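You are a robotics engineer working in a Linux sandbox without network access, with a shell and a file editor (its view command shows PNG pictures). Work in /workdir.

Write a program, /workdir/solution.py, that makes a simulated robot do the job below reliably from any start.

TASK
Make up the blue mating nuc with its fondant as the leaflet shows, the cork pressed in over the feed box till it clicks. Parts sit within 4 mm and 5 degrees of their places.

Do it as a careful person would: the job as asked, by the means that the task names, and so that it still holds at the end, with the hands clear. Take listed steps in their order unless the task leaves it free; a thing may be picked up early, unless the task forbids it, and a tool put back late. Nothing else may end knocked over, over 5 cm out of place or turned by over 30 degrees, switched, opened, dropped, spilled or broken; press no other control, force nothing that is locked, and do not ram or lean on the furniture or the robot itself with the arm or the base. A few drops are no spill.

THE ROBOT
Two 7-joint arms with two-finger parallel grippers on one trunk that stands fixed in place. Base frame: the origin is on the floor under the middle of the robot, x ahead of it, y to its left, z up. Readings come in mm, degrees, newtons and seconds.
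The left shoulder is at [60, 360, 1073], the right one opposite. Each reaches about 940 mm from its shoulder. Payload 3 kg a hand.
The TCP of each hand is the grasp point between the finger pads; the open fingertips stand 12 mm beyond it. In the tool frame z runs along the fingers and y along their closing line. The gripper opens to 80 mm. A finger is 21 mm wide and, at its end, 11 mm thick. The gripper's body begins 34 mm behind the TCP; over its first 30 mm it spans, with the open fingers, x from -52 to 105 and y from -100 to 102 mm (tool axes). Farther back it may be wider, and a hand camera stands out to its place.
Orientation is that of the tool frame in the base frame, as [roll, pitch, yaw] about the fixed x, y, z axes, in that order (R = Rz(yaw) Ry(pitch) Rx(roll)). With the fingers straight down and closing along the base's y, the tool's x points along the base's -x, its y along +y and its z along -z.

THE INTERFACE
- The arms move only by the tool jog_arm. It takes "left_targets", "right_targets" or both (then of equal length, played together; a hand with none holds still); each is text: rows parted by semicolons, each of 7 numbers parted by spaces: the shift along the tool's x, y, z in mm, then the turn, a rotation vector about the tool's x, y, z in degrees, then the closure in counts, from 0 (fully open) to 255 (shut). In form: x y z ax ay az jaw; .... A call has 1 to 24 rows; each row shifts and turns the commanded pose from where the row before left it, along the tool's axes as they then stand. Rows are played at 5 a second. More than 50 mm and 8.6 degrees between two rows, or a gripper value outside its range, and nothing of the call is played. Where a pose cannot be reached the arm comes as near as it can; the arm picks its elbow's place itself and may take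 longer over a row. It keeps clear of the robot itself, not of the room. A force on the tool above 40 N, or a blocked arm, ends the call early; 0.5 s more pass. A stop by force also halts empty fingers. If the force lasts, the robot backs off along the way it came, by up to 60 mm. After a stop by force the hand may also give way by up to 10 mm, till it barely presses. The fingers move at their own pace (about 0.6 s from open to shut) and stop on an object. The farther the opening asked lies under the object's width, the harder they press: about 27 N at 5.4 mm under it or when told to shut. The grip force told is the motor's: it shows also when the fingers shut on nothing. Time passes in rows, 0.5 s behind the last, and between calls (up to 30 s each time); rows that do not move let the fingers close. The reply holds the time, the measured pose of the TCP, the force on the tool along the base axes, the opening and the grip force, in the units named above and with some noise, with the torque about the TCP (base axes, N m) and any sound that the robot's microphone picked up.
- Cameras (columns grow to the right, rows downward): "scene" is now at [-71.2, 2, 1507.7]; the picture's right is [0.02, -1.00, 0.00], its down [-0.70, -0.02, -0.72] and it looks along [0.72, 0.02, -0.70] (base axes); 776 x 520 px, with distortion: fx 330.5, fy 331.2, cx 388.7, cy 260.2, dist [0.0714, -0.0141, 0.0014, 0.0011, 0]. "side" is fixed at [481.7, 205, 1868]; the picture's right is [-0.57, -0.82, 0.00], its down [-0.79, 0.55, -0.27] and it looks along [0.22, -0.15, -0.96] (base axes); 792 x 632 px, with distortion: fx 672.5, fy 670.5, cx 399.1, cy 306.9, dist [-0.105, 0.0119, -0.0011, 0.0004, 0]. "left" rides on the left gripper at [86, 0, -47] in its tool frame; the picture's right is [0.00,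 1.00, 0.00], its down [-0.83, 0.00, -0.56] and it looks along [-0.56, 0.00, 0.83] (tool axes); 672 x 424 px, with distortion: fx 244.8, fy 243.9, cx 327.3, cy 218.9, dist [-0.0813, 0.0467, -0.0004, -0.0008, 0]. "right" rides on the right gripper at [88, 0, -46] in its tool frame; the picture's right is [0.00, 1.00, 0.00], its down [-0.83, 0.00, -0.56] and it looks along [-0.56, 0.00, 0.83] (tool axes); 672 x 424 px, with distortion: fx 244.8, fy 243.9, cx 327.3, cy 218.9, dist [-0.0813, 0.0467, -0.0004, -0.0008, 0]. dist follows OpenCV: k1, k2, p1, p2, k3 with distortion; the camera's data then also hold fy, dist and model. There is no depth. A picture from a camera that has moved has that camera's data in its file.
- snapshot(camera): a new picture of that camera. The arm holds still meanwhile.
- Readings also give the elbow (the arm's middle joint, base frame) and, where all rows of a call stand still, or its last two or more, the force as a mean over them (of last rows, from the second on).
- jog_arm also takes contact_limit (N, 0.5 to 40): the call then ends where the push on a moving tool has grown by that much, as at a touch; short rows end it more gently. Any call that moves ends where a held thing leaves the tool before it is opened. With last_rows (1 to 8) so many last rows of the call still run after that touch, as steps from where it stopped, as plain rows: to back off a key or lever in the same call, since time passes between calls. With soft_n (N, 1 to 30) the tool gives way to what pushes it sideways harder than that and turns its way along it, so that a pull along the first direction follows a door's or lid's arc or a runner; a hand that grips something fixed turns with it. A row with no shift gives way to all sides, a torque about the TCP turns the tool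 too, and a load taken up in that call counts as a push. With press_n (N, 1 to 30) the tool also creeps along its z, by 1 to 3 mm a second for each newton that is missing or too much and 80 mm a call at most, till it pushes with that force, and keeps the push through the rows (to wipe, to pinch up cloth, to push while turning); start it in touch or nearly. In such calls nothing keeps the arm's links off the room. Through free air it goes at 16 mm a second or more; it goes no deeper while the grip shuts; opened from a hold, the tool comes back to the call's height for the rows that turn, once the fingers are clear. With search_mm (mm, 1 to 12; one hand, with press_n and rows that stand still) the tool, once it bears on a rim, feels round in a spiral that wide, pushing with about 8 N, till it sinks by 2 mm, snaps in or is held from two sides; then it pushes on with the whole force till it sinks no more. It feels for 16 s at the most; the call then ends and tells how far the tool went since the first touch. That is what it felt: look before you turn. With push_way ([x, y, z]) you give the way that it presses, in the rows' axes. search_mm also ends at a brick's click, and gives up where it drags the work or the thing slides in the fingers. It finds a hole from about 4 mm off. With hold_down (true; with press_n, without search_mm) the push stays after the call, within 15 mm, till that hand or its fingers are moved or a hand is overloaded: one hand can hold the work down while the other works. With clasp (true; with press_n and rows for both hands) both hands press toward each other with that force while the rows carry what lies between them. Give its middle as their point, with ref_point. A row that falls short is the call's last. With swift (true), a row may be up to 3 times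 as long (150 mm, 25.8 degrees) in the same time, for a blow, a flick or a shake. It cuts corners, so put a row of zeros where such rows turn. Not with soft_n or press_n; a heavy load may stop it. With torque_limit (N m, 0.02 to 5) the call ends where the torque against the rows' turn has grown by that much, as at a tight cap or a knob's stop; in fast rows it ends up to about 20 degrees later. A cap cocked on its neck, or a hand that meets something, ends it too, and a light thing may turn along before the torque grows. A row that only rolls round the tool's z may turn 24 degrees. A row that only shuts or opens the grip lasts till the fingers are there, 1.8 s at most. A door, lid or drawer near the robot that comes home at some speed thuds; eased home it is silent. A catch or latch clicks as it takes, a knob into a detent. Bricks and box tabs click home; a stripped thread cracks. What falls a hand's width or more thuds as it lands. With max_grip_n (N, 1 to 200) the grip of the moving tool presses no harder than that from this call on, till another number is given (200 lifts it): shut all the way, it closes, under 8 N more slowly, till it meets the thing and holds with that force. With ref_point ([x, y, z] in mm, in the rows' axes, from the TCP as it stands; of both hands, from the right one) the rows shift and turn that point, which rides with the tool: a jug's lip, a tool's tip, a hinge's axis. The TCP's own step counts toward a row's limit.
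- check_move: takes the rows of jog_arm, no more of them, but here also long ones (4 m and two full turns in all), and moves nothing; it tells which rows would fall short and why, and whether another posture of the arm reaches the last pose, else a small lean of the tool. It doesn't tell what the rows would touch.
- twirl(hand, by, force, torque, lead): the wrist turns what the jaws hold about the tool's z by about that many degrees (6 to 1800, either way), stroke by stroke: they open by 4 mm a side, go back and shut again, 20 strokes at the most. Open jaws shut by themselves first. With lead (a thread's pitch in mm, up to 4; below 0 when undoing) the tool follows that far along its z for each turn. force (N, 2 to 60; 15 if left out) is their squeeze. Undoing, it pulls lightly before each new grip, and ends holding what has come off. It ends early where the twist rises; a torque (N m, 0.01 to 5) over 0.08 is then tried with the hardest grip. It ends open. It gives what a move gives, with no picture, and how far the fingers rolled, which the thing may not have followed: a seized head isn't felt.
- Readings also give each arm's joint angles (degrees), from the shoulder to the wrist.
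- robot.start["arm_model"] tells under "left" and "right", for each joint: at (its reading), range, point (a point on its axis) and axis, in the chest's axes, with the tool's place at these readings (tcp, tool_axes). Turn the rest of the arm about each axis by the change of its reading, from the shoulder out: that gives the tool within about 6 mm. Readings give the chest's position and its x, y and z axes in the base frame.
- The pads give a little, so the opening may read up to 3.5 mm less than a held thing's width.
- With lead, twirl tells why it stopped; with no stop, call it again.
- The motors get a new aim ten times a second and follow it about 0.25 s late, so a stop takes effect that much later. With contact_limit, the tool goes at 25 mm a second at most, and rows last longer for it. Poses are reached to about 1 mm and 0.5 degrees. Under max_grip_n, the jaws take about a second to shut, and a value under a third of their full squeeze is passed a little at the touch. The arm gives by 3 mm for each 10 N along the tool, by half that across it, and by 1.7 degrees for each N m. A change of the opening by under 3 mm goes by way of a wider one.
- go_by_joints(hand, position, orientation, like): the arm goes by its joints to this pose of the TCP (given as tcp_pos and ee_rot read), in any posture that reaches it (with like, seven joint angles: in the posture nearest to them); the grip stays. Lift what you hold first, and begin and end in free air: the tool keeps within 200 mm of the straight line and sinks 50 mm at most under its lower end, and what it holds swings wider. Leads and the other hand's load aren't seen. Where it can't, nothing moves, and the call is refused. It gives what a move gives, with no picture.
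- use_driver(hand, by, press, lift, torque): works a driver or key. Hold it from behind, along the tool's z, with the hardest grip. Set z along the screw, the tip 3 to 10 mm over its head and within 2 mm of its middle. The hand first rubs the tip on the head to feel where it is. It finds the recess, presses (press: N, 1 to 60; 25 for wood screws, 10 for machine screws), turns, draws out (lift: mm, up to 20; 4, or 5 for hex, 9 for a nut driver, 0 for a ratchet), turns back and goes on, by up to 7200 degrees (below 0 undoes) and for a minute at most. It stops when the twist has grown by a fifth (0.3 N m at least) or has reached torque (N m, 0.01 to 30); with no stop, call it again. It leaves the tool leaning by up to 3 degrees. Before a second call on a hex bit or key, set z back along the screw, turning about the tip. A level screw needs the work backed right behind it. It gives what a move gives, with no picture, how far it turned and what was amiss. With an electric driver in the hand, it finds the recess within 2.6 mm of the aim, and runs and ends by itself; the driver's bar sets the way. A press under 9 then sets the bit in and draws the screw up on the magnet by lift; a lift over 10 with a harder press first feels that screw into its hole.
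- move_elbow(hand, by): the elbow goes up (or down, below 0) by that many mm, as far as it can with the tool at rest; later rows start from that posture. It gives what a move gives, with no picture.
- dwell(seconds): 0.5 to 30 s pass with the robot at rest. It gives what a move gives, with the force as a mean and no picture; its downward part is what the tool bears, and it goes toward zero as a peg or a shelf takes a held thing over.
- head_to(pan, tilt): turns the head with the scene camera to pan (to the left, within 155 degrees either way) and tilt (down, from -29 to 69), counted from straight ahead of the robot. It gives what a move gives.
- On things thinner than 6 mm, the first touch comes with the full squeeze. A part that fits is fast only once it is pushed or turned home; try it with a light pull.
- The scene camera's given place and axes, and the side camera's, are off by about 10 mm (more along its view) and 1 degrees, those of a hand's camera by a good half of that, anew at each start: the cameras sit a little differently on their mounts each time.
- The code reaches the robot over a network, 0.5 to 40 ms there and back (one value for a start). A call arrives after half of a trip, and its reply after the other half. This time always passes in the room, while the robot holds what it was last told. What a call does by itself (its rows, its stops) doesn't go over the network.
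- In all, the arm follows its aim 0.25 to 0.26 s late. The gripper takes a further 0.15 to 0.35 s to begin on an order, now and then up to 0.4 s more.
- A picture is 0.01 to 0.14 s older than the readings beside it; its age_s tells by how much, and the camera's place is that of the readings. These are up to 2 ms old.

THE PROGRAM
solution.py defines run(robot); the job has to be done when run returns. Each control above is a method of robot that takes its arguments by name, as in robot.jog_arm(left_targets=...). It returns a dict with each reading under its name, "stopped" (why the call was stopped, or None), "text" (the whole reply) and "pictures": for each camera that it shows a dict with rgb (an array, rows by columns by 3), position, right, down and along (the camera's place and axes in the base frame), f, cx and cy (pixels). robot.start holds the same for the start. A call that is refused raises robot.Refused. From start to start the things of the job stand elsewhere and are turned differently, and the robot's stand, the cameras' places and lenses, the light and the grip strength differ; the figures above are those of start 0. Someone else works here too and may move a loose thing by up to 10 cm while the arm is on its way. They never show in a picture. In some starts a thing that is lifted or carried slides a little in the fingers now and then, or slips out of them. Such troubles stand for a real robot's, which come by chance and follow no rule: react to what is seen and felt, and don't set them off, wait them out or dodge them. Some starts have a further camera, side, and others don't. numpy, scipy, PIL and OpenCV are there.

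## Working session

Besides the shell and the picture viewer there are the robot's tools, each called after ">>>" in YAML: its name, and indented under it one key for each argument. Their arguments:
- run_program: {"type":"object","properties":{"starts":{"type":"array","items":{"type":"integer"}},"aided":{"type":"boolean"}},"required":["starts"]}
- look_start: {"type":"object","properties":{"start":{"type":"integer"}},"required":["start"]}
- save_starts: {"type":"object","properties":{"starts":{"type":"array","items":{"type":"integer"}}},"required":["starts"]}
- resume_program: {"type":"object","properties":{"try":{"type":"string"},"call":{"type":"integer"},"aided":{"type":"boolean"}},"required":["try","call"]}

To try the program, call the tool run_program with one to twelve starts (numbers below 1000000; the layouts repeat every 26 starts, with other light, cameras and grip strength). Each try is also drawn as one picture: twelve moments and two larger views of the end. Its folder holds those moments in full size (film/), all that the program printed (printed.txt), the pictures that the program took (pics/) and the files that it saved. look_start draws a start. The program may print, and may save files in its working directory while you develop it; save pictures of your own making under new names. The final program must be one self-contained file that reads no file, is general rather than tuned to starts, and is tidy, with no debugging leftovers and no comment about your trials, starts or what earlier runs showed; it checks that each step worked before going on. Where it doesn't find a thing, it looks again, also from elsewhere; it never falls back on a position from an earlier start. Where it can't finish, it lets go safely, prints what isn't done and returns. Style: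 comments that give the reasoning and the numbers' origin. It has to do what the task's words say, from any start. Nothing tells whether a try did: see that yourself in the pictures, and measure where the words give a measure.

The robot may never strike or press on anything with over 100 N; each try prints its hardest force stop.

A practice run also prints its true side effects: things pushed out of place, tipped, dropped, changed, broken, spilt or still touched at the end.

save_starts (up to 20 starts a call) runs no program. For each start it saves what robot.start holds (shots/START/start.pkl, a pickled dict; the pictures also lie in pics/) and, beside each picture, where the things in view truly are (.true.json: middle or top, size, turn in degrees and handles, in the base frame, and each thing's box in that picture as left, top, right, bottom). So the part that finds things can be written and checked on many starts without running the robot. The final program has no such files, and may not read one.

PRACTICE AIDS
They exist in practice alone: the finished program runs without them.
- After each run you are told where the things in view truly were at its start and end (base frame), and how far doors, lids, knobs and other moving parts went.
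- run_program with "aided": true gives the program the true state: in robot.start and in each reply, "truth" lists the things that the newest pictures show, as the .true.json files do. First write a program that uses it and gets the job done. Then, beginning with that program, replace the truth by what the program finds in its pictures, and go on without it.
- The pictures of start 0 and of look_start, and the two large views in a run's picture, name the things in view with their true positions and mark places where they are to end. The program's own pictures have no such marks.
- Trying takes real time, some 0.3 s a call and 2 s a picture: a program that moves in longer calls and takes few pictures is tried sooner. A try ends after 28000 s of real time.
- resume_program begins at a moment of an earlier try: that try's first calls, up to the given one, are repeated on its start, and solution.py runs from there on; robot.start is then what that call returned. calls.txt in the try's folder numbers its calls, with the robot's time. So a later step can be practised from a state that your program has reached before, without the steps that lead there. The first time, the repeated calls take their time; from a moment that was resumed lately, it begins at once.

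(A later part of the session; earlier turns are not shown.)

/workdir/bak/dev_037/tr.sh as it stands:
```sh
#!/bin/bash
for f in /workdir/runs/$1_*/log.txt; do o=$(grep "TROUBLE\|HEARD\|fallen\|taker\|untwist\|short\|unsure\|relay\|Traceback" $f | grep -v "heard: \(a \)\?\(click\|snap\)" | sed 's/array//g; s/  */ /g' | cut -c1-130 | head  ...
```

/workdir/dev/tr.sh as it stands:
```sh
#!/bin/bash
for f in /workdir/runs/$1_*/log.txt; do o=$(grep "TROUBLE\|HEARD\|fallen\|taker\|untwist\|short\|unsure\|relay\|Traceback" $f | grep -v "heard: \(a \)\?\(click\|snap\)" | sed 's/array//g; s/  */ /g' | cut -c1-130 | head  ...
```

>>> run_program:
  starts: [204,230,282,240,233,234,235,236,237,238,239,241]

```text
start 204: the program ran to its end; ended at 817 s after 496 calls; force stops 0; side effects: none; picture: runs/046_start204/film.png
truly, at the start (base frame, mm): mating nuc middle [639.0, 161.0, 800.0], turned -97.0 degrees; comb frame middle [673.0, 514.0, 811.0], turned -88.0 degrees; comb frame middle [674.0, 469.0, 811.0], turned -88.0 degrees; comb frame middle [675.0, 424.0, 811.0], turned -88.0 degrees; comb frame middle [677.0, 379.0, 811.0], turned -88.0 degrees; entrance gate middle [811.0, 160.0, 801.0], turned -94.0 degrees; queen excluder middle [807.0, 105.0, 799.0], turned -94.0 degrees; vent screen middle [804.0, 50.0, 780.0], turned -94.0 degrees; feed box middle [634.0, -72.0, 790.0], turned -95.0 degrees; fondant block middle [704.0, -302.0, 783.0], turned 12.0 degrees; fondant block middle [594.0, -155.0, 783.0], turned -96.0 degrees; inner cover middle [845.0, -149.0, 750.0], turned 98.0 degrees; nuc roof middle [949.0, 472.0, 769.0], turned 107.0 degrees; cork middle [609.0, -240.0, 750.0], turned 51.0 degrees; frame stand middle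 [675.0, 446.0, 796.0], turned -88.0 degrees
truly, at the end (base frame, mm): mating nuc middle [639.0, 160.0, 800.0], turned -96.0 degrees; comb frame middle [636.0, 136.0, 812.0], turned -96.0 degrees; comb frame middle [640.0, 169.0, 812.0], turned -96.0 degrees; comb frame middle [644.0, 201.0, 812.0], turned -96.0 degrees; comb frame middle [647.0, 234.0, 812.0], turned -96.0 degrees; entrance gate middle [651.0, 260.0, 803.0], turned -96.0 degrees; queen excluder middle [634.0, 115.0, 805.0], turned -96.0 degrees; vent screen middle [625.0, 35.0, 824.0], turned -96.0 degrees; feed box middle [630.0, 78.0, 802.0], turned 84.0 degrees; fondant block middle [607.0, 80.0, 799.0], turned 83.0 degrees; fondant block middle [654.0, 77.0, 799.0], turned -97.0 degrees; inner cover middle [637.0, 147.0, 870.0], turned -96.0 degrees; nuc roof middle [638.0, 146.0, 880.0], turned 84.0 degrees; cork middle [629.0, 77.0, 869.0], turned 25.0 degrees; comb honey pack middle [655.0, 820.0, 749.0], turned -85.0 degrees; frame stand middle [675.0, 446.0, 796.0], turned -88.0 degrees
The nuc is made up.

start 230: the program ran to its end; ended at 734 s after 446 calls; force stops 0; side effects: none; picture: runs/046_start230/film.png
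truly, at the start (base frame, mm): mating nuc middle [639.0, 161.0, 800.0], turned -97.0 degrees; comb frame middle [673.0, 514.0, 811.0], turned -88.0 degrees; comb frame middle [674.0, 469.0, 811.0], turned -88.0 degrees; comb frame middle [675.0, 424.0, 811.0], turned -88.0 degrees; comb frame middle [677.0, 379.0, 811.0], turned -88.0 degrees; entrance gate middle [811.0, 160.0, 801.0], turned -94.0 degrees; queen excluder middle [807.0, 105.0, 799.0], turned -94.0 degrees; vent screen middle [804.0, 50.0, 780.0], turned -94.0 degrees; feed box middle [634.0, -72.0, 790.0], turned -95.0 degrees; fondant block middle [704.0, -302.0, 783.0], turned 12.0 degrees; fondant block middle [594.0, -155.0, 783.0], turned -96.0 degrees; inner cover middle [845.0, -149.0, 750.0], turned 98.0 degrees; nuc roof middle [949.0, 472.0, 769.0], turned 107.0 degrees; cork middle [609.0, -240.0, 750.0], turned 51.0 degrees; frame stand middle [675.0, 446.0, 796.0], turned -88.0 degrees; slotted block middle [807.0, 103.0, 753.0], turned -94.0 degrees
truly, at the end (base frame, mm): mating nuc middle [639.0, 161.0, 800.0], turned -97.0 degrees; comb frame middle [640.0, 170.0, 812.0], turned -97.0 degrees; comb frame middle [635.0, 138.0, 812.0], turned -97.0 degrees; comb frame middle [643.0, 202.0, 812.0], turned -96.0 degrees; comb frame middle [647.0, 235.0, 812.0], turned -96.0 degrees; entrance gate middle [650.0, 262.0, 803.0], turned -96.0 degrees; queen excluder middle [634.0, 117.0, 805.0], turned -97.0 degrees; vent screen middle [623.0, 36.0, 824.0], turned 84.0 degrees; feed box middle [630.0, 81.0, 802.0], turned 83.0 degrees; fondant block middle [653.0, 78.0, 799.0], turned 83.0 degrees; fondant block middle [606.0, 84.0, 799.0], turned -96.0 degrees; inner cover middle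 [638.0, 149.0, 870.0], turned -96.0 degrees; nuc roof middle [638.0, 148.0, 880.0], turned 84.0 degrees; comb honey pack middle [655.0, 820.0, 749.0], turned -85.0 degrees; frame stand middle [675.0, 446.0, 796.0], turned -88.0 degrees; brown gift box right inner wall middle [690.0, 953.0, 741.0], turned to -0.0 degrees (shut 90.0, open 0.0)
truly, parts that move: brown gift box right inner wall turns from 90 (shut) to 0 (open) degrees: -0 at the start, -0 to -0 on the way, -0 at the end
The nuc is made up.

start 282: the program ran to its end; ended at 712 s after 432 calls; force stops 0; side effects: none; picture: runs/046_start282/film.png
truly, at the start (base frame, mm): mating nuc middle [639.0, 161.0, 800.0], turned -97.0 degrees; comb frame middle [673.0, 514.0, 811.0], turned -88.0 degrees; comb frame middle [674.0, 469.0, 811.0], turned -88.0 degrees; comb frame middle [675.0, 424.0, 811.0], turned -88.0 degrees; comb frame middle [677.0, 379.0, 811.0], turned -88.0 degrees; entrance gate middle [811.0, 160.0, 801.0], turned -94.0 degrees; queen excluder middle [807.0, 105.0, 799.0], turned -94.0 degrees; vent screen middle [804.0, 50.0, 780.0], turned -94.0 degrees; feed box middle [634.0, -72.0, 790.0], turned -95.0 degrees; fondant block middle [704.0, -302.0, 783.0], turned 12.0 degrees; fondant block middle [594.0, -155.0, 783.0], turned -96.0 degrees; inner cover middle [845.0, -149.0, 750.0], turned 98.0 degrees; nuc roof middle [949.0, 472.0, 769.0], turned 107.0 degrees; cork middle [609.0, -240.0, 750.0], turned 51.0 degrees; frame stand middle [675.0, 446.0, 796.0], turned -88.0 degrees
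truly, at the end (base frame, mm): mating nuc middle [639.0, 161.0, 800.0], turned -97.0 degrees; comb frame middle [639.0, 170.0, 812.0], turned -97.0 degrees; comb frame middle [636.0, 137.0, 812.0], turned -97.0 degrees; comb frame middle [645.0, 202.0, 812.0], turned -97.0 degrees; comb frame middle [647.0, 236.0, 812.0], turned -97.0 degrees; entrance gate middle [650.0, 262.0, 803.0], turned -97.0 degrees; queen excluder middle [634.0, 117.0, 805.0], turned -97.0 degrees; vent screen middle [624.0, 36.0, 824.0], turned 83.0 degrees; feed box middle [629.0, 80.0, 802.0], turned 83.0 degrees; fondant block middle [652.0, 78.0, 799.0], turned 83.0 degrees; fondant block middle [606.0, 84.0, 799.0], turned -96.0 degrees; inner cover middle [637.0, 148.0, 870.0], turned -97.0 degrees; nuc roof middle [638.0, 148.0, 880.0], turned 83.0 degrees; comb honey pack middle [655.0, 820.0, 749.0], turned -85.0 degrees; frame stand middle [675.0, 446.0, 796.0], turned -88.0 degrees; brown gift box right inner wall middle [690.0, 953.0, 741.0], turned to -0.0 degrees (shut 90.0, open 0.0)
truly, parts that move: brown gift box right inner wall turns from 90 (shut) to 0 (open) degrees: -0 at the start, -0 to -0 on the way, -0 at the end
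The nuc is made up.

start 240: the program ran to its end; ended at 645 s after 416 calls; force stops 0; side effects: none; picture: runs/046_start240/film.png
truly, at the start (base frame, mm): mating nuc middle [632.0, -59.0, 800.0], turned -91.0 degrees; comb frame middle [621.0, 301.0, 811.0], turned -81.0 degrees; comb frame middle [629.0, 257.0, 811.0], turned -81.0 degrees; comb frame middle [636.0, 212.0, 811.0], turned -81.0 degrees; comb frame middle [643.0, 168.0, 811.0], turned -81.0 degrees; entrance gate middle [805.0, -34.0, 801.0], turned -87.0 degrees; queen excluder middle [807.0, -89.0, 799.0], turned -87.0 degrees; vent screen middle [810.0, -145.0, 780.0], turned -87.0 degrees; feed box middle [658.0, -256.0, 790.0], turned -76.0 degrees; fondant block middle [557.0, -288.0, 783.0], turned 89.0 degrees; fondant block middle [709.0, -356.0, 783.0], turned -147.0 degrees; inner cover middle [851.0, -429.0, 750.0], turned 90.0 degrees; nuc roof middle [889.0, 169.0, 769.0], turned 81.0 degrees; cork middle [623.0, -491.0, 750.0], turned 117.0 degrees; frame stand middle [632.0, 235.0, 796.0], turned -81.0 degrees; slotted block middle [807.0, -91.0, 753.0], turned -87.0 degrees
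truly, at the end (base frame, mm): mating nuc middle [632.0, -59.0, 800.0], turned -91.0 degrees; comb frame middle [631.0, -51.0, 812.0], turned 89.0 degrees; comb frame middle [632.0, -83.0, 812.0], turned -91.0 degrees; comb frame middle [633.0, -17.0, 812.0], turned -91.0 degrees; comb frame middle [634.0, 16.0, 812.0], turned -91.0 degrees; entrance gate middle [634.0, 42.0, 803.0], turned -91.0 degrees; queen excluder middle [632.0, -103.0, 805.0], turned -91.0 degrees; vent screen middle [631.0, -186.0, 824.0], turned -91.0 degrees; feed box middle [631.0, -140.0, 802.0], turned -90.0 degrees; fondant block middle [656.0, -139.0, 799.0], turned 89.0 degrees; fondant block middle [607.0, -141.0, 799.0], turned -91.0 degrees; inner cover middle [632.0, -72.0, 870.0], turned -91.0 degrees; nuc roof middle [633.0, -72.0, 880.0], turned 89.0 degrees; cork middle [631.0, -142.0, 869.0], turned -23.0 degrees; comb honey pack middle [655.0, 620.0, 749.0], turned -85.0 degrees; brown gift box right inner wall middle [690.0, 753.0, 741.0], turned to -0.0 degrees (shut 90.0, open 0.0)
truly, parts that move: brown gift box right inner wall turns from 90 (shut) to 0 (open) degrees: -0 at the start, -0 to -0 on the way, -0 at the end
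The nuc is made up.

start 233: the program ran to its end; ended at 689 s after 408 calls; force stops 0; side effects: none; picture: runs/046_start233/film.png
truly, at the start (base frame, mm): mating nuc middle [632.0, 57.0, 800.0], turned -87.0 degrees; comb frame middle [625.0, 411.0, 811.0], turned -93.0 degrees; comb frame middle [623.0, 366.0, 811.0], turned -93.0 degrees; comb frame middle [620.0, 321.0, 811.0], turned -93.0 degrees; comb frame middle [618.0, 277.0, 811.0], turned -93.0 degrees; entrance gate middle [828.0, 93.0, 801.0], turned -68.0 degrees; queen excluder middle [848.0, 42.0, 799.0], turned -68.0 degrees; vent screen middle [869.0, -10.0, 780.0], turned -68.0 degrees; feed box middle [677.0, -416.0, 790.0], turned -145.0 degrees; fondant block middle [600.0, -279.0, 783.0], turned -34.0 degrees; fondant block middle [686.0, -263.0, 783.0], turned 89.0 degrees; inner cover middle [843.0, -214.0, 750.0], turned -82.0 degrees; nuc roof middle [820.0, 314.0, 769.0], turned -90.0 degrees; cork middle [686.0, -150.0, 750.0], turned -13.0 degrees; frame stand middle [622.0, 344.0, 796.0], turned -93.0 degrees
truly, at the end (base frame, mm): mating nuc middle [632.0, 57.0, 800.0], turned -87.0 degrees; comb frame middle [631.0, 99.0, 812.0], turned 93.0 degrees; comb frame middle [629.0, 132.0, 812.0], turned 94.0 degrees; comb frame middle [631.0, 66.0, 812.0], turned 93.0 degrees; comb frame middle [633.0, 33.0, 812.0], turned -87.0 degrees; entrance gate middle [627.0, 159.0, 803.0], turned -87.0 degrees; queen excluder middle [634.0, 12.0, 805.0], turned -87.0 degrees; vent screen middle [639.0, -69.0, 824.0], turned -87.0 degrees; feed box middle [638.0, -25.0, 802.0], turned 93.0 degrees; fondant block middle [661.0, -22.0, 799.0], turned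 94.0 degrees; fondant block middle [613.0, -25.0, 799.0], turned 93.0 degrees; inner cover middle [633.0, 45.0, 870.0], turned -86.0 degrees; nuc roof middle [633.0, 44.0, 880.0], turned -87.0 degrees; comb honey pack middle [655.0, 720.0, 749.0], turned -85.0 degrees; brown gift box right inner wall middle [690.0, 853.0, 741.0], turned to -0.0 degrees (shut 90.0, open 0.0); brown gift box right wall top middle [690.0, 884.0, 741.0], turned to -0.0 degrees (shut 90.0, open 0.0)
truly, parts that move: brown gift box right inner wall turns from 90 (shut) to 0 (open) degrees: -0 at the start, -0 to -0 on the way, -0 at the end; brown gift box right wall top turns from 90 (shut) to 0 (open) degrees: -0 at the start, -0 to -0 on the way, -0 at the end
The nuc is made up.

start 234: the program ran to its end; ended at 666 s after 406 calls; force stops 0; side effects: none; picture: runs/046_start234/film.png
truly, at the start (base frame, mm): mating nuc middle [648.0, 25.0, 800.0], turned -92.0 degrees; comb frame middle [653.0, 388.0, 811.0], turned -87.0 degrees; comb frame middle [655.0, 343.0, 811.0], turned -87.0 degrees; comb frame middle [657.0, 298.0, 811.0], turned -87.0 degrees; comb frame middle [660.0, 253.0, 811.0], turned -87.0 degrees; entrance gate middle [815.0, 87.0, 801.0], turned -80.0 degrees; queen excluder middle [825.0, 33.0, 799.0], turned -80.0 degrees; vent screen middle [834.0, -22.0, 780.0], turned -80.0 degrees; feed box middle [609.0, -191.0, 790.0], turned -92.0 degrees; fondant block middle [618.0, -368.0, 783.0], turned -164.0 degrees; fondant block middle [645.0, -286.0, 783.0], turned -120.0 degrees; inner cover middle [868.0, -251.0, 750.0], turned 96.0 degrees; nuc roof middle [858.0, 320.0, 769.0], turned 87.0 degrees; cork middle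 [703.0, -150.0, 750.0], turned -82.0 degrees; frame stand middle [656.0, 320.0, 796.0], turned -87.0 degrees; slotted block middle [825.0, 31.0, 753.0], turned -80.0 degrees
truly, at the end (base frame, mm): mating nuc middle [647.0, 25.0, 800.0], turned -91.0 degrees; comb frame middle [649.0, 100.0, 812.0], turned -91.0 degrees; comb frame middle [648.0, 66.0, 812.0], turned -91.0 degrees; comb frame middle [647.0, 2.0, 812.0], turned -91.0 degrees; comb frame middle [648.0, 34.0, 812.0], turned 89.0 degrees; entrance gate middle [648.0, 127.0, 803.0], turned -91.0 degrees; queen excluder middle [646.0, -19.0, 805.0], turned 89.0 degrees; vent screen middle [644.0, -101.0, 824.0], turned 89.0 degrees; feed box middle [645.0, -56.0, 802.0], turned 89.0 degrees; fondant block middle [670.0, -56.0, 799.0], turned -91.0 degrees; fondant block middle [621.0, -55.0, 799.0], turned -91.0 degrees; inner cover middle [646.0, 12.0, 870.0], turned -91.0 degrees; nuc roof middle [646.0, 12.0, 880.0], turned 89.0 degrees; cork middle [645.0, -58.0, 869.0], turned -143.0 degrees; comb honey pack middle [655.0, 720.0, 749.0], turned -85.0 degrees; brown gift box right inner wall middle [690.0, 853.0, 741.0], turned to -0.0 degrees (shut 90.0, open 0.0)
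truly, parts that move: brown gift box right inner wall turns from 90 (shut) to 0 (open) degrees: -0 at the start, -0 to -0 on the way, -0 at the end
The nuc is made up.

start 235: the program ran to its end; ended at 688 s after 318 calls; force stops 0; side effects: none; picture: runs/046_start235/film.png
truly, at the start (base frame, mm): mating nuc middle [644.0, 18.0, 800.0], turned -99.0 degrees; comb frame middle [630.0, 403.0, 811.0], turned -83.0 degrees; comb frame middle [635.0, 358.0, 811.0], turned -83.0 degrees; comb frame middle [641.0, 314.0, 811.0], turned -83.0 degrees; comb frame middle [647.0, 269.0, 811.0], turned -83.0 degrees; entrance gate middle [828.0, 118.0, 801.0], turned -87.0 degrees; queen excluder middle [830.0, 63.0, 799.0], turned -87.0 degrees; vent screen middle [833.0, 8.0, 780.0], turned -87.0 degrees; feed box middle [716.0, -277.0, 790.0], turned 15.0 degrees; fondant block middle [774.0, -409.0, 783.0], turned -121.0 degrees; fondant block middle [704.0, -171.0, 783.0], turned 179.0 degrees; inner cover middle [889.0, -185.0, 750.0], turned -84.0 degrees; nuc roof middle [860.0, 364.0, 769.0], turned -75.0 degrees; cork middle [609.0, -236.0, 750.0], turned -169.0 degrees; frame stand middle [638.0, 336.0, 796.0], turned -83.0 degrees
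truly, at the end (base frame, mm): mating nuc middle [644.0, 18.0, 800.0], turned -99.0 degrees; comb frame middle [630.0, 403.0, 811.0], turned -83.0 degrees; comb frame middle [635.0, 358.0, 811.0], turned -83.0 degrees; comb frame middle [641.0, 314.0, 811.0], turned -83.0 degrees; comb frame middle [647.0, 269.0, 811.0], turned -83.0 degrees; entrance gate middle [659.0, 119.0, 803.0], turned -99.0 degrees; queen excluder middle [637.0, -26.0, 805.0], turned 81.0 degrees; vent screen middle [625.0, -106.0, 824.0], turned -99.0 degrees; feed box middle [632.0, -62.0, 802.0], turned 81.0 degrees; fondant block middle [655.0, -65.0, 799.0], turned -98.0 degrees; fondant block middle [685.0, -149.0, 766.0], turned 180.0 degrees; inner cover middle [889.0, -185.0, 750.0], turned -84.0 degrees; nuc roof middle [860.0, 364.0, 769.0], turned -75.0 degrees; cork middle [609.0, -236.0, 750.0], turned -169.0 degrees; comb honey pack middle [655.0, 720.0, 749.0], turned -85.0 degrees; brown gift box right inner wall middle [690.0, 853.0, 741.0], turned to -0.0 degrees (shut 90.0, open 0.0)
truly, parts that move: brown gift box right inner wall turns from 90 (shut) to 0 (open) degrees: -0 at the start, -0 to -0 on the way, -0 at the end
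Stopped: the fondant block is not where it was.
Not in place: roof, inner cover, comb frame, comb frame, comb frame, comb frame, fondant block, cork.

start 236: the program ran to its end; ended at 651 s after 410 calls; force stops 0; side effects: none; picture: runs/046_start236/film.png
truly, at the start (base frame, mm): mating nuc middle [645.0, -66.0, 800.0], turned -92.0 degrees; comb frame middle [649.0, 288.0, 811.0], turned -91.0 degrees; comb frame middle [648.0, 243.0, 811.0], turned -91.0 degrees; comb frame middle [647.0, 198.0, 811.0], turned -91.0 degrees; comb frame middle [646.0, 153.0, 811.0], turned -91.0 degrees; entrance gate middle [839.0, -8.0, 801.0], turned -62.0 degrees; queen excluder middle [865.0, -56.0, 799.0], turned -62.0 degrees; vent screen middle [891.0, -106.0, 780.0], turned -62.0 degrees; feed box middle [648.0, -268.0, 790.0], turned -75.0 degrees; fondant block middle [623.0, -356.0, 783.0], turned 179.0 degrees; fondant block middle [642.0, -445.0, 783.0], turned -180.0 degrees; inner cover middle [840.0, -372.0, 750.0], turned -99.0 degrees; nuc roof middle [822.0, 296.0, 769.0], turned 93.0 degrees; cork middle [593.0, -512.0, 750.0], turned -120.0 degrees; frame stand middle [647.0, 221.0, 796.0], turned -91.0 degrees; slotted block middle [866.0, -58.0, 753.0], turned -62.0 degrees
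truly, at the end (base frame, mm): mating nuc middle [645.0, -66.0, 800.0], turned -92.0 degrees; comb frame middle [645.0, -56.0, 812.0], turned 88.0 degrees; comb frame middle [645.0, -89.0, 812.0], turned 88.0 degrees; comb frame middle [648.0, 9.0, 812.0], turned 88.0 degrees; comb frame middle [647.0, -24.0, 812.0], turned 88.0 degrees; entrance gate middle [649.0, 37.0, 803.0], turned -92.0 degrees; queen excluder middle [644.0, -109.0, 805.0], turned -92.0 degrees; vent screen middle [639.0, -191.0, 824.0], turned -92.0 degrees; feed box middle [641.0, -147.0, 802.0], turned -92.0 degrees; fondant block middle [666.0, -147.0, 799.0], turned -93.0 degrees; fondant block middle [618.0, -145.0, 799.0], turned -92.0 degrees; inner cover middle [644.0, -77.0, 870.0], turned -92.0 degrees; nuc roof middle [644.0, -77.0, 880.0], turned 88.0 degrees; cork middle [641.0, -147.0, 869.0], turned 110.0 degrees; comb honey pack middle [655.0, 620.0, 749.0], turned -85.0 degrees; brown gift box right inner wall middle [690.0, 753.0, 741.0], turned to -0.0 degrees (shut 90.0, open 0.0)
truly, parts that move: brown gift box right inner wall turns from 90 (shut) to 0 (open) degrees: -0 at the start, -0 to -0 on the way, -0 at the end
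The nuc is made up.

start 237: the program ran to its end; ended at 665 s after 404 calls; force stops 0; side effects: none; picture: runs/046_start237/film.png
truly, at the start (base frame, mm): mating nuc middle [676.0, -74.0, 800.0], turned -94.0 degrees; comb frame middle [642.0, 325.0, 811.0], turned -83.0 degrees; comb frame middle [648.0, 280.0, 811.0], turned -83.0 degrees; comb frame middle [653.0, 236.0, 811.0], turned -83.0 degrees; comb frame middle [659.0, 191.0, 811.0], turned -83.0 degrees; entrance gate middle [837.0, 24.0, 801.0], turned -90.0 degrees; queen excluder middle [836.0, -31.0, 799.0], turned -90.0 degrees; vent screen middle [836.0, -87.0, 780.0], turned -90.0 degrees; feed box middle [629.0, -281.0, 790.0], turned 96.0 degrees; fondant block middle [595.0, -371.0, 783.0], turned -24.0 degrees; fondant block middle [629.0, -546.0, 783.0], turned -45.0 degrees; inner cover middle [843.0, -437.0, 750.0], turned -4.0 degrees; nuc roof middle [829.0, 291.0, 769.0], turned 89.0 degrees; cork middle [605.0, -455.0, 750.0], turned 57.0 degrees; frame stand middle [651.0, 258.0, 796.0], turned -83.0 degrees
truly, at the end (base frame, mm): mating nuc middle [677.0, -73.0, 800.0], turned -94.0 degrees; comb frame middle [680.0, -32.0, 812.0], turned 86.0 degrees; comb frame middle [676.0, -97.0, 812.0], turned -94.0 degrees; comb frame middle [678.0, -65.0, 812.0], turned -94.0 degrees; comb frame middle [681.0, 1.0, 812.0], turned -94.0 degrees; entrance gate middle [684.0, 28.0, 803.0], turned -94.0 degrees; queen excluder middle [673.0, -118.0, 805.0], turned -94.0 degrees; vent screen middle [669.0, -199.0, 824.0], turned 86.0 degrees; feed box middle [672.0, -155.0, 802.0], turned 86.0 degrees; fondant block middle [648.0, -153.0, 799.0],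 turned 86.0 degrees; fondant block middle [694.0, -155.0, 799.0], turned 86.0 degrees; inner cover middle [675.0, -86.0, 870.0], turned -94.0 degrees; nuc roof middle [675.0, -86.0, 880.0], turned 86.0 degrees; cork middle [670.0, -156.0, 869.0], turned -56.0 degrees; comb honey pack middle [655.0, 620.0, 749.0], turned -85.0 degrees; brown gift box right inner wall middle [690.0, 753.0, 741.0], turned to -0.0 degrees (shut 90.0, open 0.0)
truly, parts that move: brown gift box right inner wall turns from 90 (shut) to 0 (open) degrees: -0 at the start, -0 to -0 on the way, -0 at the end
The nuc is made up.

start 238: the program ran to its end; ended at 739 s after 407 calls; force stops 0; side effects: none; picture: runs/046_start238/film.png
truly, at the start (base frame, mm): mating nuc middle [636.0, 104.0, 800.0], turned -87.0 degrees; comb frame middle [634.0, 461.0, 811.0], turned -82.0 degrees; comb frame middle [640.0, 416.0, 811.0], turned -82.0 degrees; comb frame middle [646.0, 372.0, 811.0], turned -82.0 degrees; comb frame middle [652.0, 327.0, 811.0], turned -82.0 degrees; entrance gate middle [813.0, 153.0, 801.0], turned -83.0 degrees; queen excluder middle [819.0, 98.0, 799.0], turned -83.0 degrees; vent screen middle [826.0, 43.0, 780.0], turned -83.0 degrees; feed box middle [693.0, -112.0, 790.0], turned 81.0 degrees; fondant block middle [644.0, -288.0, 783.0], turned -85.0 degrees; fondant block middle [730.0, -208.0, 783.0], turned -39.0 degrees; inner cover middle [902.0, -148.0, 750.0], turned 92.0 degrees; nuc roof middle [875.0, 364.0, 769.0], turned -97.0 degrees; cork middle [752.0, -308.0, 750.0], turned -99.0 degrees; frame stand middle [643.0, 394.0, 796.0], turned -82.0 degrees; slotted block middle [820.0, 96.0, 753.0], turned -83.0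 degrees
truly, at the end (base frame, mm): mating nuc middle [636.0, 103.0, 800.0], turned -87.0 degrees; comb frame middle [636.0, 79.0, 812.0], turned 93.0 degrees; comb frame middle [635.0, 111.0, 812.0], turned -87.0 degrees; comb frame middle [632.0, 178.0, 812.0], turned 93.0 degrees; comb frame middle [634.0, 145.0, 812.0], turned 93.0 degrees; entrance gate middle [630.0, 204.0, 803.0], turned -87.0 degrees; queen excluder middle [638.0, 59.0, 805.0], turned -87.0 degrees; vent screen middle [642.0, -23.0, 824.0], turned -87.0 degrees; feed box middle [641.0, 24.0, 802.0], turned 93.0 degrees; fondant block middle [664.0, 24.0, 799.0], turned -87.0 degrees; fondant block middle [617.0, 21.0, 799.0], turned 93.0 degrees; inner cover middle [636.0, 90.0, 870.0], turned -87.0 degrees; nuc roof middle [635.0, 90.0, 880.0], turned -87.0 degrees; cork middle [640.0, 20.0, 869.0], turned -15.0 degrees; comb honey pack middle [655.0, 770.0, 749.0], turned -85.0 degrees; frame stand middle [643.0, 394.0, 796.0], turned -82.0 degrees
The nuc is made up.

start 239: the program ran to its end; ended at 611 s after 379 calls; force stops 0; side effects: none; picture: runs/046_start239/film.png
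truly, at the start (base frame, mm): mating nuc middle [638.0, -58.0, 800.0], turned -88.0 degrees; comb frame middle [666.0, 276.0, 811.0], turned -95.0 degrees; comb frame middle [662.0, 231.0, 811.0], turned -95.0 degrees; comb frame middle [658.0, 186.0, 811.0], turned -95.0 degrees; comb frame middle [653.0, 142.0, 811.0], turned -95.0 degrees; entrance gate middle [861.0, -9.0, 801.0], turned -81.0 degrees; queen excluder middle [870.0, -64.0, 799.0], turned -81.0 degrees; vent screen middle [879.0, -119.0, 780.0], turned -81.0 degrees; feed box middle [612.0, -350.0, 790.0], turned 173.0 degrees; fondant block middle [702.0, -247.0, 783.0], turned 72.0 degrees; fondant block middle [654.0, -472.0, 783.0], turned -83.0 degrees; inner cover middle [857.0, -339.0, 750.0], turned -91.0 degrees; nuc roof middle [839.0, 194.0, 769.0], turned -92.0 degrees; cork middle [735.0, -419.0, 750.0], turned 38.0 degrees; frame stand middle [660.0, 209.0, 796.0], turned -95.0 degrees
truly, at the end (base frame, mm): mating nuc middle [638.0, -58.0, 800.0], turned -88.0 degrees; comb frame middle [639.0, -81.0, 812.0], turned -88.0 degrees; comb frame middle [637.0, -49.0, 812.0], turned 92.0 degrees; comb frame middle [637.0, -16.0, 812.0], turned 92.0 degrees; comb frame middle [636.0, 17.0, 812.0], turned 92.0 degrees; entrance gate middle [633.0, 44.0, 803.0], turned -88.0 degrees; queen excluder middle [640.0, -102.0, 805.0], turned -88.0 degrees; vent screen middle [642.0, -184.0, 824.0], turned -88.0 degrees; feed box middle [641.0, -139.0, 802.0], turned 92.0 degrees; fondant block middle [617.0, -140.0, 799.0], turned 92.0 degrees; fondant block middle [664.0, -137.0, 799.0], turned 93.0 degrees; inner cover middle [638.0, -70.0, 870.0], turned -88.0 degrees; nuc roof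 middle [638.0, -70.0, 880.0], turned -88.0 degrees; cork middle [641.0, -140.0, 869.0], turned 89.0 degrees; comb honey pack middle [655.0, 620.0, 749.0], turned -85.0 degrees; brown gift box right inner wall middle [690.0, 753.0, 741.0], turned to -0.0 degrees (shut 90.0, open 0.0)
truly, parts that move: brown gift box right inner wall turns from 90 (shut) to 0 (open) degrees: -0 at the start, -0 to -0 on the way, -0 at the end
The nuc is made up.

start 241: the program ran to its end; ended at 628 s after 388 calls; force stops 0; side effects: none; picture: runs/046_start241/film.png
truly, at the start (base frame, mm): mating nuc middle [654.0, 39.0, 800.0], turned -92.0 degrees; comb frame middle [668.0, 424.0, 811.0], turned -92.0 degrees; comb frame middle [667.0, 379.0, 811.0], turned -92.0 degrees; comb frame middle [665.0, 334.0, 811.0], turned -92.0 degrees; comb frame middle [663.0, 289.0, 811.0], turned -92.0 degrees; entrance gate middle [834.0, 33.0, 801.0], turned -71.0 degrees; queen excluder middle [852.0, -20.0, 799.0], turned -71.0 degrees; vent screen middle [871.0, -72.0, 780.0], turned -71.0 degrees; feed box middle [628.0, -155.0, 790.0], turned -87.0 degrees; fondant block middle [667.0, -250.0, 783.0], turned -162.0 degrees; fondant block middle [650.0, -325.0, 783.0], turned -70.0 degrees; inner cover middle [839.0, -295.0, 750.0], turned -110.0 degrees; nuc roof middle [855.0, 308.0, 769.0], turned -92.0 degrees; cork middle [632.0, -399.0, 750.0], turned 81.0 degrees; frame stand middle [666.0, 356.0, 796.0], turned -92.0 degrees
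truly, at the end (base frame, mm): mating nuc middle [655.0, 39.0, 800.0], turned -92.0 degrees; comb frame middle [654.0, 47.0, 812.0], turned 88.0 degrees; comb frame middle [658.0, 114.0, 812.0], turned -93.0 degrees; comb frame middle [656.0, 80.0, 812.0], turned -92.0 degrees; comb frame middle [653.0, 15.0, 812.0], turned -93.0 degrees; entrance gate middle [660.0, 141.0, 803.0], turned 88.0 degrees; queen excluder middle [654.0, -6.0, 805.0], turned -92.0 degrees; vent screen middle [649.0, -87.0, 824.0], turned -92.0 degrees; feed box middle [652.0, -43.0, 802.0], turned -93.0 degrees; fondant block middle [628.0, -41.0, 799.0], turned -92.0 degrees; fondant block middle [675.0, -43.0, 799.0], turned -92.0 degrees; inner cover middle [654.0, 27.0, 870.0], turned -93.0 degrees; nuc roof middle [654.0, 26.0, 880.0], turned -93.0 degrees; cork middle [651.0, -43.0, 869.0], turned -32.0 degrees; comb honey pack middle [655.0, 720.0, 749.0], turned -85.0 degrees; brown gift box right inner wall middle [690.0, 853.0, 741.0], turned to -0.0 degrees (shut 90.0, open 0.0)
truly, parts that move: brown gift box right inner wall turns from 90 (shut) to 0 (open) degrees: -0 at the start, -0 to -0 on the way, -0 at the end
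The nuc is made up.
```

```bash
cd /workdir; bash dev/tr.sh 046; grep -H "leant\|passed its limit" runs/046_*/log.txt | cut -c1-170; awk '/STEP roof/{f=1} f' runs/046_start204/log.txt | grep "slide\|found roof\|found frame\|plan\|TROUB\|pressed" | cut -c1-150
```

```text
== /workdir/runs/046_start204/log.txt
 unsure 0.0
 unsure 0.0
 unsure 0.0
== /workdir/runs/046_start230/log.txt
TROUBLE inner cover the inner cover is not where it was t 478.6
 unsure 0.0
 unsure 0.0
 unsure 0.0
== /workdir/runs/046_start233/log.txt
TROUBLE cork the cork is not where it was t 533.9
TROUBLE roof the part slipped out t 608.1
 fallen (([816.3, 313.9, 768. ]), ([ -0.3, 0.2, 100. ])) 0.76
 fallen (([816. , 313.5, 768.2]), ([ -0.3, 0.2, 100. ])) 0.8
== /workdir/runs/046_start235/log.txt
 relay [ 750. -150. 740. 0. 0. 0.]
TROUBLE fondant block the fondant block is not where it was t 367.0
TROUBLE fondant block the fondant block is not where it was t 386.0
TROUBLE fondant block the fondant block is not where it was t 403.1
 fallen (([657.8, 724.4, 763.4]), ([ -1.8, -99.4, 10.7])) 0.67
 fallen (([656.5, 717. , 750.1]), ([ -8.7, -98.3, -16.1])) 0.58
TROUBLE fondant block the fondant block is not where it was t 446.4
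 fallen (([658.1, 737.3, 761.9]), ([ -0.8, -100. , 1.3])) 0.59
 fallen (([655.5, 717.1, 757.2]), ([ 7.8, -99.1, -11.2])) 0.55
TROUBLE fondant block the fondant block is not where it was t 493.2
 fallen (([658.7, 727.3, 759.5]), ([-0. , 99.9, -4.4])) 0.6
 untwist 522.6 [ -0. -13. 0. 129. 0. 64. -0.]
 fallen (([657.2, 717.4, 752.3]), ([-4.6, 98.5, 16.6])) 0.54
TROUBLE fondant block the fondant block is not where it was t 550.0
== /workdir/runs/046_start236/log.txt
TROUBLE roof the roof is not where it was t 573.6
 unsure 0.0
== /workdir/runs/046_start237/log.txt
TROUBLE inner cover the inner cover is not where it was t 549.8
== /workdir/runs/046_start238/log.txt
TROUBLE feed box the feed box is not where it was t 218.6
 HEARD 592.9 ['heard: thud'] thud
TROUBLE roof the part slipped out t 592.9
 fallen (([881.1, 365.1, 768.2]), ([ -0.4, 0. , 100. ])) 0.85
 fallen (([880.4, 365. , 768.6]), ([ -0.2, 0.2, 100. ])) 0.87
 fallen (([854.4, 365.7, 768.8]), ([ -0.4, 0.1, 100. ])) 0.77
 fallen (([853.8, 366.1, 768.5]), ([ -0.4, 0.1, 100. ])) 0.84
== /workdir/runs/046_start240/log.txt
 unsure 0.0
 unsure 0.0
== /workdir/runs/046_start282/log.txt
 unsure 0.0
 unsure 0.0
 unsure 0.0
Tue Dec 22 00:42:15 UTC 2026
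 slide left [ 8.9 28.7  0. ] [ 889.3  511.6  787.3   -0.    20.  -162.8]
  found roof [927.6 473.2 107.9] 0.96
  found frame stand [675.3 446.   91.6] 0.8
 slide left [34.  36.6  0. ] [ 868.8  512.   787.8   -0.    10.  -162.1]
  found roof [887.8 492.7 108. ] 0.95
  found frame stand [675.1 446.   91.7] 0.79
 slide left [-58.7  38.1   0. ] [ 862.9  426.8  787.8    0.    10.  -162. ]
  found roof [872.5 434.1 108.1] 0.93
  found frame stand [674.9 446.   91.7] 0.8
 plan left [871.2 434.7 792.9   5.   -5.  -72.2] open 36 price 9.4
```

```bash
cd /workdir; awk '/STEP fondant/{f=1} f' runs/046_start235/log.txt | cut -c1-170 | head -100; grep -n "found fondant" runs/046_start235/log.txt | head -4
```

```text
STEP fondant block t 244.8
 plan right [ 773.5 -407.8  823.     0.     0.    59.7] open 58 price 0.0
  at right 248.9 [ 774. -408.  978.    0.    0.   60.] [  6.  36. -13.  81.   9.  64. -68.]
   [v22]
  see fondant block [-0.7 -0.5 -0.8] 0.88
   [v23]
  see fondant block [0.1 0.1 0.3] 0.95
 grip 41.9 42 26.6 [0.3, 0.4, 3.5]
  at left 261.7 [ 620.  660. 1060.    0.    0.  -90.] [   4.   19.  -36.   99.   12.   66. -126.]
  at right 265.2 [632. -63. 963.   0.   0.  81.] [ 29.  23.  -2. 103.   1.  54. -54.]
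  at left 268.8 [685. 123. 993.   0. -30. -99.] [  25.   25.  -12.   98.   41.   61. -106.]
 held [-1.9 -0.3  0.1  0.3  1.3 -0.1] 0.71
  see nuc [-0.1 -0.1 -0. ] 0.81
   [v24]
  STOP right row 6 (right hand): the force on the tool changed by as muc [630.  -63.1 840. ] goal [630.6 -63.9 838.3] [0.0, 0.4, -1.9]
  down 0.0 [-0.9 -1.3  0.9] [0.0, 0.4, -1.9] 41.9
  fits [80 42 62 35]
 placed [ 0.3 24.8  0.1  0.   0.  -0.1] 0.81
   [v25]
 slide right [ -0.3 -24.8   0.1] [630.5 -62.  854.1   0.    0.   81. ]
  at left 285.6 [ 620.  660. 1060.    0.    0.  -90.] [   2.   18.  -34.   99.   11.   67. -125.]
  at right 287.1 [630. -62. 884.   0.   0.  81.] [ 30.  30.  -2. 106.   2.  44. -54.]
  STOP right row 10 (right hand): the force on the tool changed by as mu [631.3 -62.4 853.8] goal [631.1 -61.9 847.9] [1.1, 0.4, 0.7]
  at left 303.2 [685. 123. 993.  -0. -30. -99.] [  22.   24.   -8.  100.   39.   60. -106.]
  fits [66 50 34 34]
 placed [ 1.1  2.6  0.  -0.   0.1  0.2] 0.67
   [v26]
 slide right [-1.  -2.6 -0.2] [652.4 -64.6 854.   -0.    0.1  81.3]
  at left 307.1 [ 620.  660. 1060.    0.    0.  -90.] [   1.   18.  -33.   99.   11.   66. -125.]
  at right 308.4 [652. -65. 884.  -0.   0.  81.] [ 28.  32.  -2. 101.   1.  47. -55.]
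  STOP right row 11 (right hand): the force on the tool changed by as mu [652.5 -64.6 854.1] goal [651.7 -64.6 848.4] [0.2, 0.2, -0.8]
  at left 321.2 [685. 123. 993.  -0. -30. -99.] [  21.   25.   -8.   99.   39.   60. -106.]
  fits [68 50 48 33]
 placed [ 1.4  0.5  0.1 -0.   0.1  0. ] 0.68
   [v27]
STEP fondant block t 321.2
 relay [ 750. -150.  740.    0.    0.    0.]
 plan right [ 709.  -169.3  821.4   -0.   -30.   179. ] open 50 price 17.3
  at right 325.7 [ 709. -169.  976.   -0.  -30.  179.] [   6.   56.   17.   45.   -4.  108. -160.]
   [v28]
  see fondant block [ 1.1 -2.4 -0.3] 0.72
   [v29]
  see fondant block [ 0.7  0.4 -0.3] 0.6
 grip 41.9 42 26.8 [0.2, -0.3, -0.5]
  at right 342.2 [ 744. -150.  846.    0.  -30.   -0.] [ 40.  42. -22. 108.  19.   6.   9.]
  at left 349.4 [ 654.  280. 1112.   -0.   34. -180.] [  22.   -6.  -15.  131.  -16.   21. -160.]
  at right 355.9 [ 654. -280. 1112.    0.   34.  180.] [  12.   -5.   -4.  131.  -13.   21. -161.]
  found nuc [641.8   7.4 -99. ] 0.65
  found roof [860.8 364.4 104.4] 0.77
  found inner cover [ 889.5 -184.3  -84.5] 0.65
  found comb frame [647.6 270.   97. ] 0.98
  found comb frame [641.9 314.7  97.1] 0.99
  found comb frame [631.  403.9  97. ] 0.81
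  found comb frame [636.3 359.5  97. ] 0.73
  found frame stand [639.1 337.5  97.1] 1.26
  found slotted block [831.8  62.7  92.5] 0.76
  found fondant block [ 659.9  707.9 -177.2] 0.52
  found cork [ 607.5 -232.9   10. ] 0.78
   [v30]
 plan left [659.9 707.9 823.    0.    0.    2.8] open 58 price 8.6
  at left 364.9 [660. 708. 978.   0.   0.   3.] [ -4.  34. -32.  89.  20.  63. -39.]
   [v31]
  see fondant block [-2.8  1.1  1.9] 0.41
  shifted? fondant block [36.  0.  0.] 0.39 0.2
   [v32]
  see fondant block [5.  0.8 0.2] 0.21
  found fondant block [578.9 704.8   4.7] 0.33
TROUBLE fondant block the fondant block is not where it was t 367.0
  at left 374.1 [ 654.  280. 1112.   -0.   34. -180.] [  24.   -5.  -16.  131.  -16.   21. -160.]
  at right 375.0 [ 654. -280. 1112.    0.   34.  180.] [  12.   -5.   -4.  131.  -13.   21. -161.]
  found nuc [641.7   7.9 -99.2] 0.64
  found roof [860.6 364.6 104.3] 0.84
  found inner cover [ 889.5 -184.1  -84.5] 0.65
  found comb frame [647.4 270.3  97.1] 1.0
  found comb frame [641.7 314.9  97. ] 0.98
  found comb frame [631.  404.   97.1] 0.88
  found comb frame [636.2 359.7  97. ] 0.75
  found frame stand [639.  337.6  97.1] 1.07
  found slotted block [832.   63.   92.4] 0.79
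  found fondant block [ 660.4  707.3 -177.6] 0.52
  found cork [ 607.  -232.5   10. ] 0.66
   [v33]
 plan left [659.4 707.3 823.   -0.   -5.    2.4] open 58 price 9.4
  at left 383.9 [659. 707. 978.  -0.  -5.   2.] [ -2.  32. -34.  94.  24.  56. -42.]
   [v34]
  see fondant block [0.4 0.6 1.8] 0.47
  shifted? fondant block [74.  0.  0.] 0.47 0.13
   [v35]
  see fondant block [-3.1 -1.2  0.3] 0.12
  found fondant block [578.2 711.7  94.7] 0.32
TROUBLE fondant block the fondant block is not where it was t 386.0
  at left 393.0 [ 654.  280. 1112.   -0.   34. -180.] [  23.   -5.  -15.  131.  -16.   21. -160.]
  at right 393.9 [ 654. -280. 1112.    0.   34.  180.] [  12.   -5.   -4.  131.  -13.   21. -161.]
  found nuc [641.4   7.9 -99.2] 0.63
  found roof [860.6 364.7 104.3] 0.76
  found inner cover [ 889.5 -184.1  -84.6] 0.66
  found comb frame [647.4 270.3  97. ] 1.0
  found comb frame [641.8 315.   97. ] 0.99
  found comb frame [630.9 404.2  97. ] 0.87
  found comb frame [636.2 359.8  96.9] 0.75
26:  found fondant block [ 773.5 -407.8   59.7] 0.91
27:  found fondant block [ 703.  -169.2   -1. ] 0.74
177:  found fondant block [ 659.9  707.9 -177.2] 0.52
187:  found fondant block [578.9 704.8   4.7] 0.33
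```

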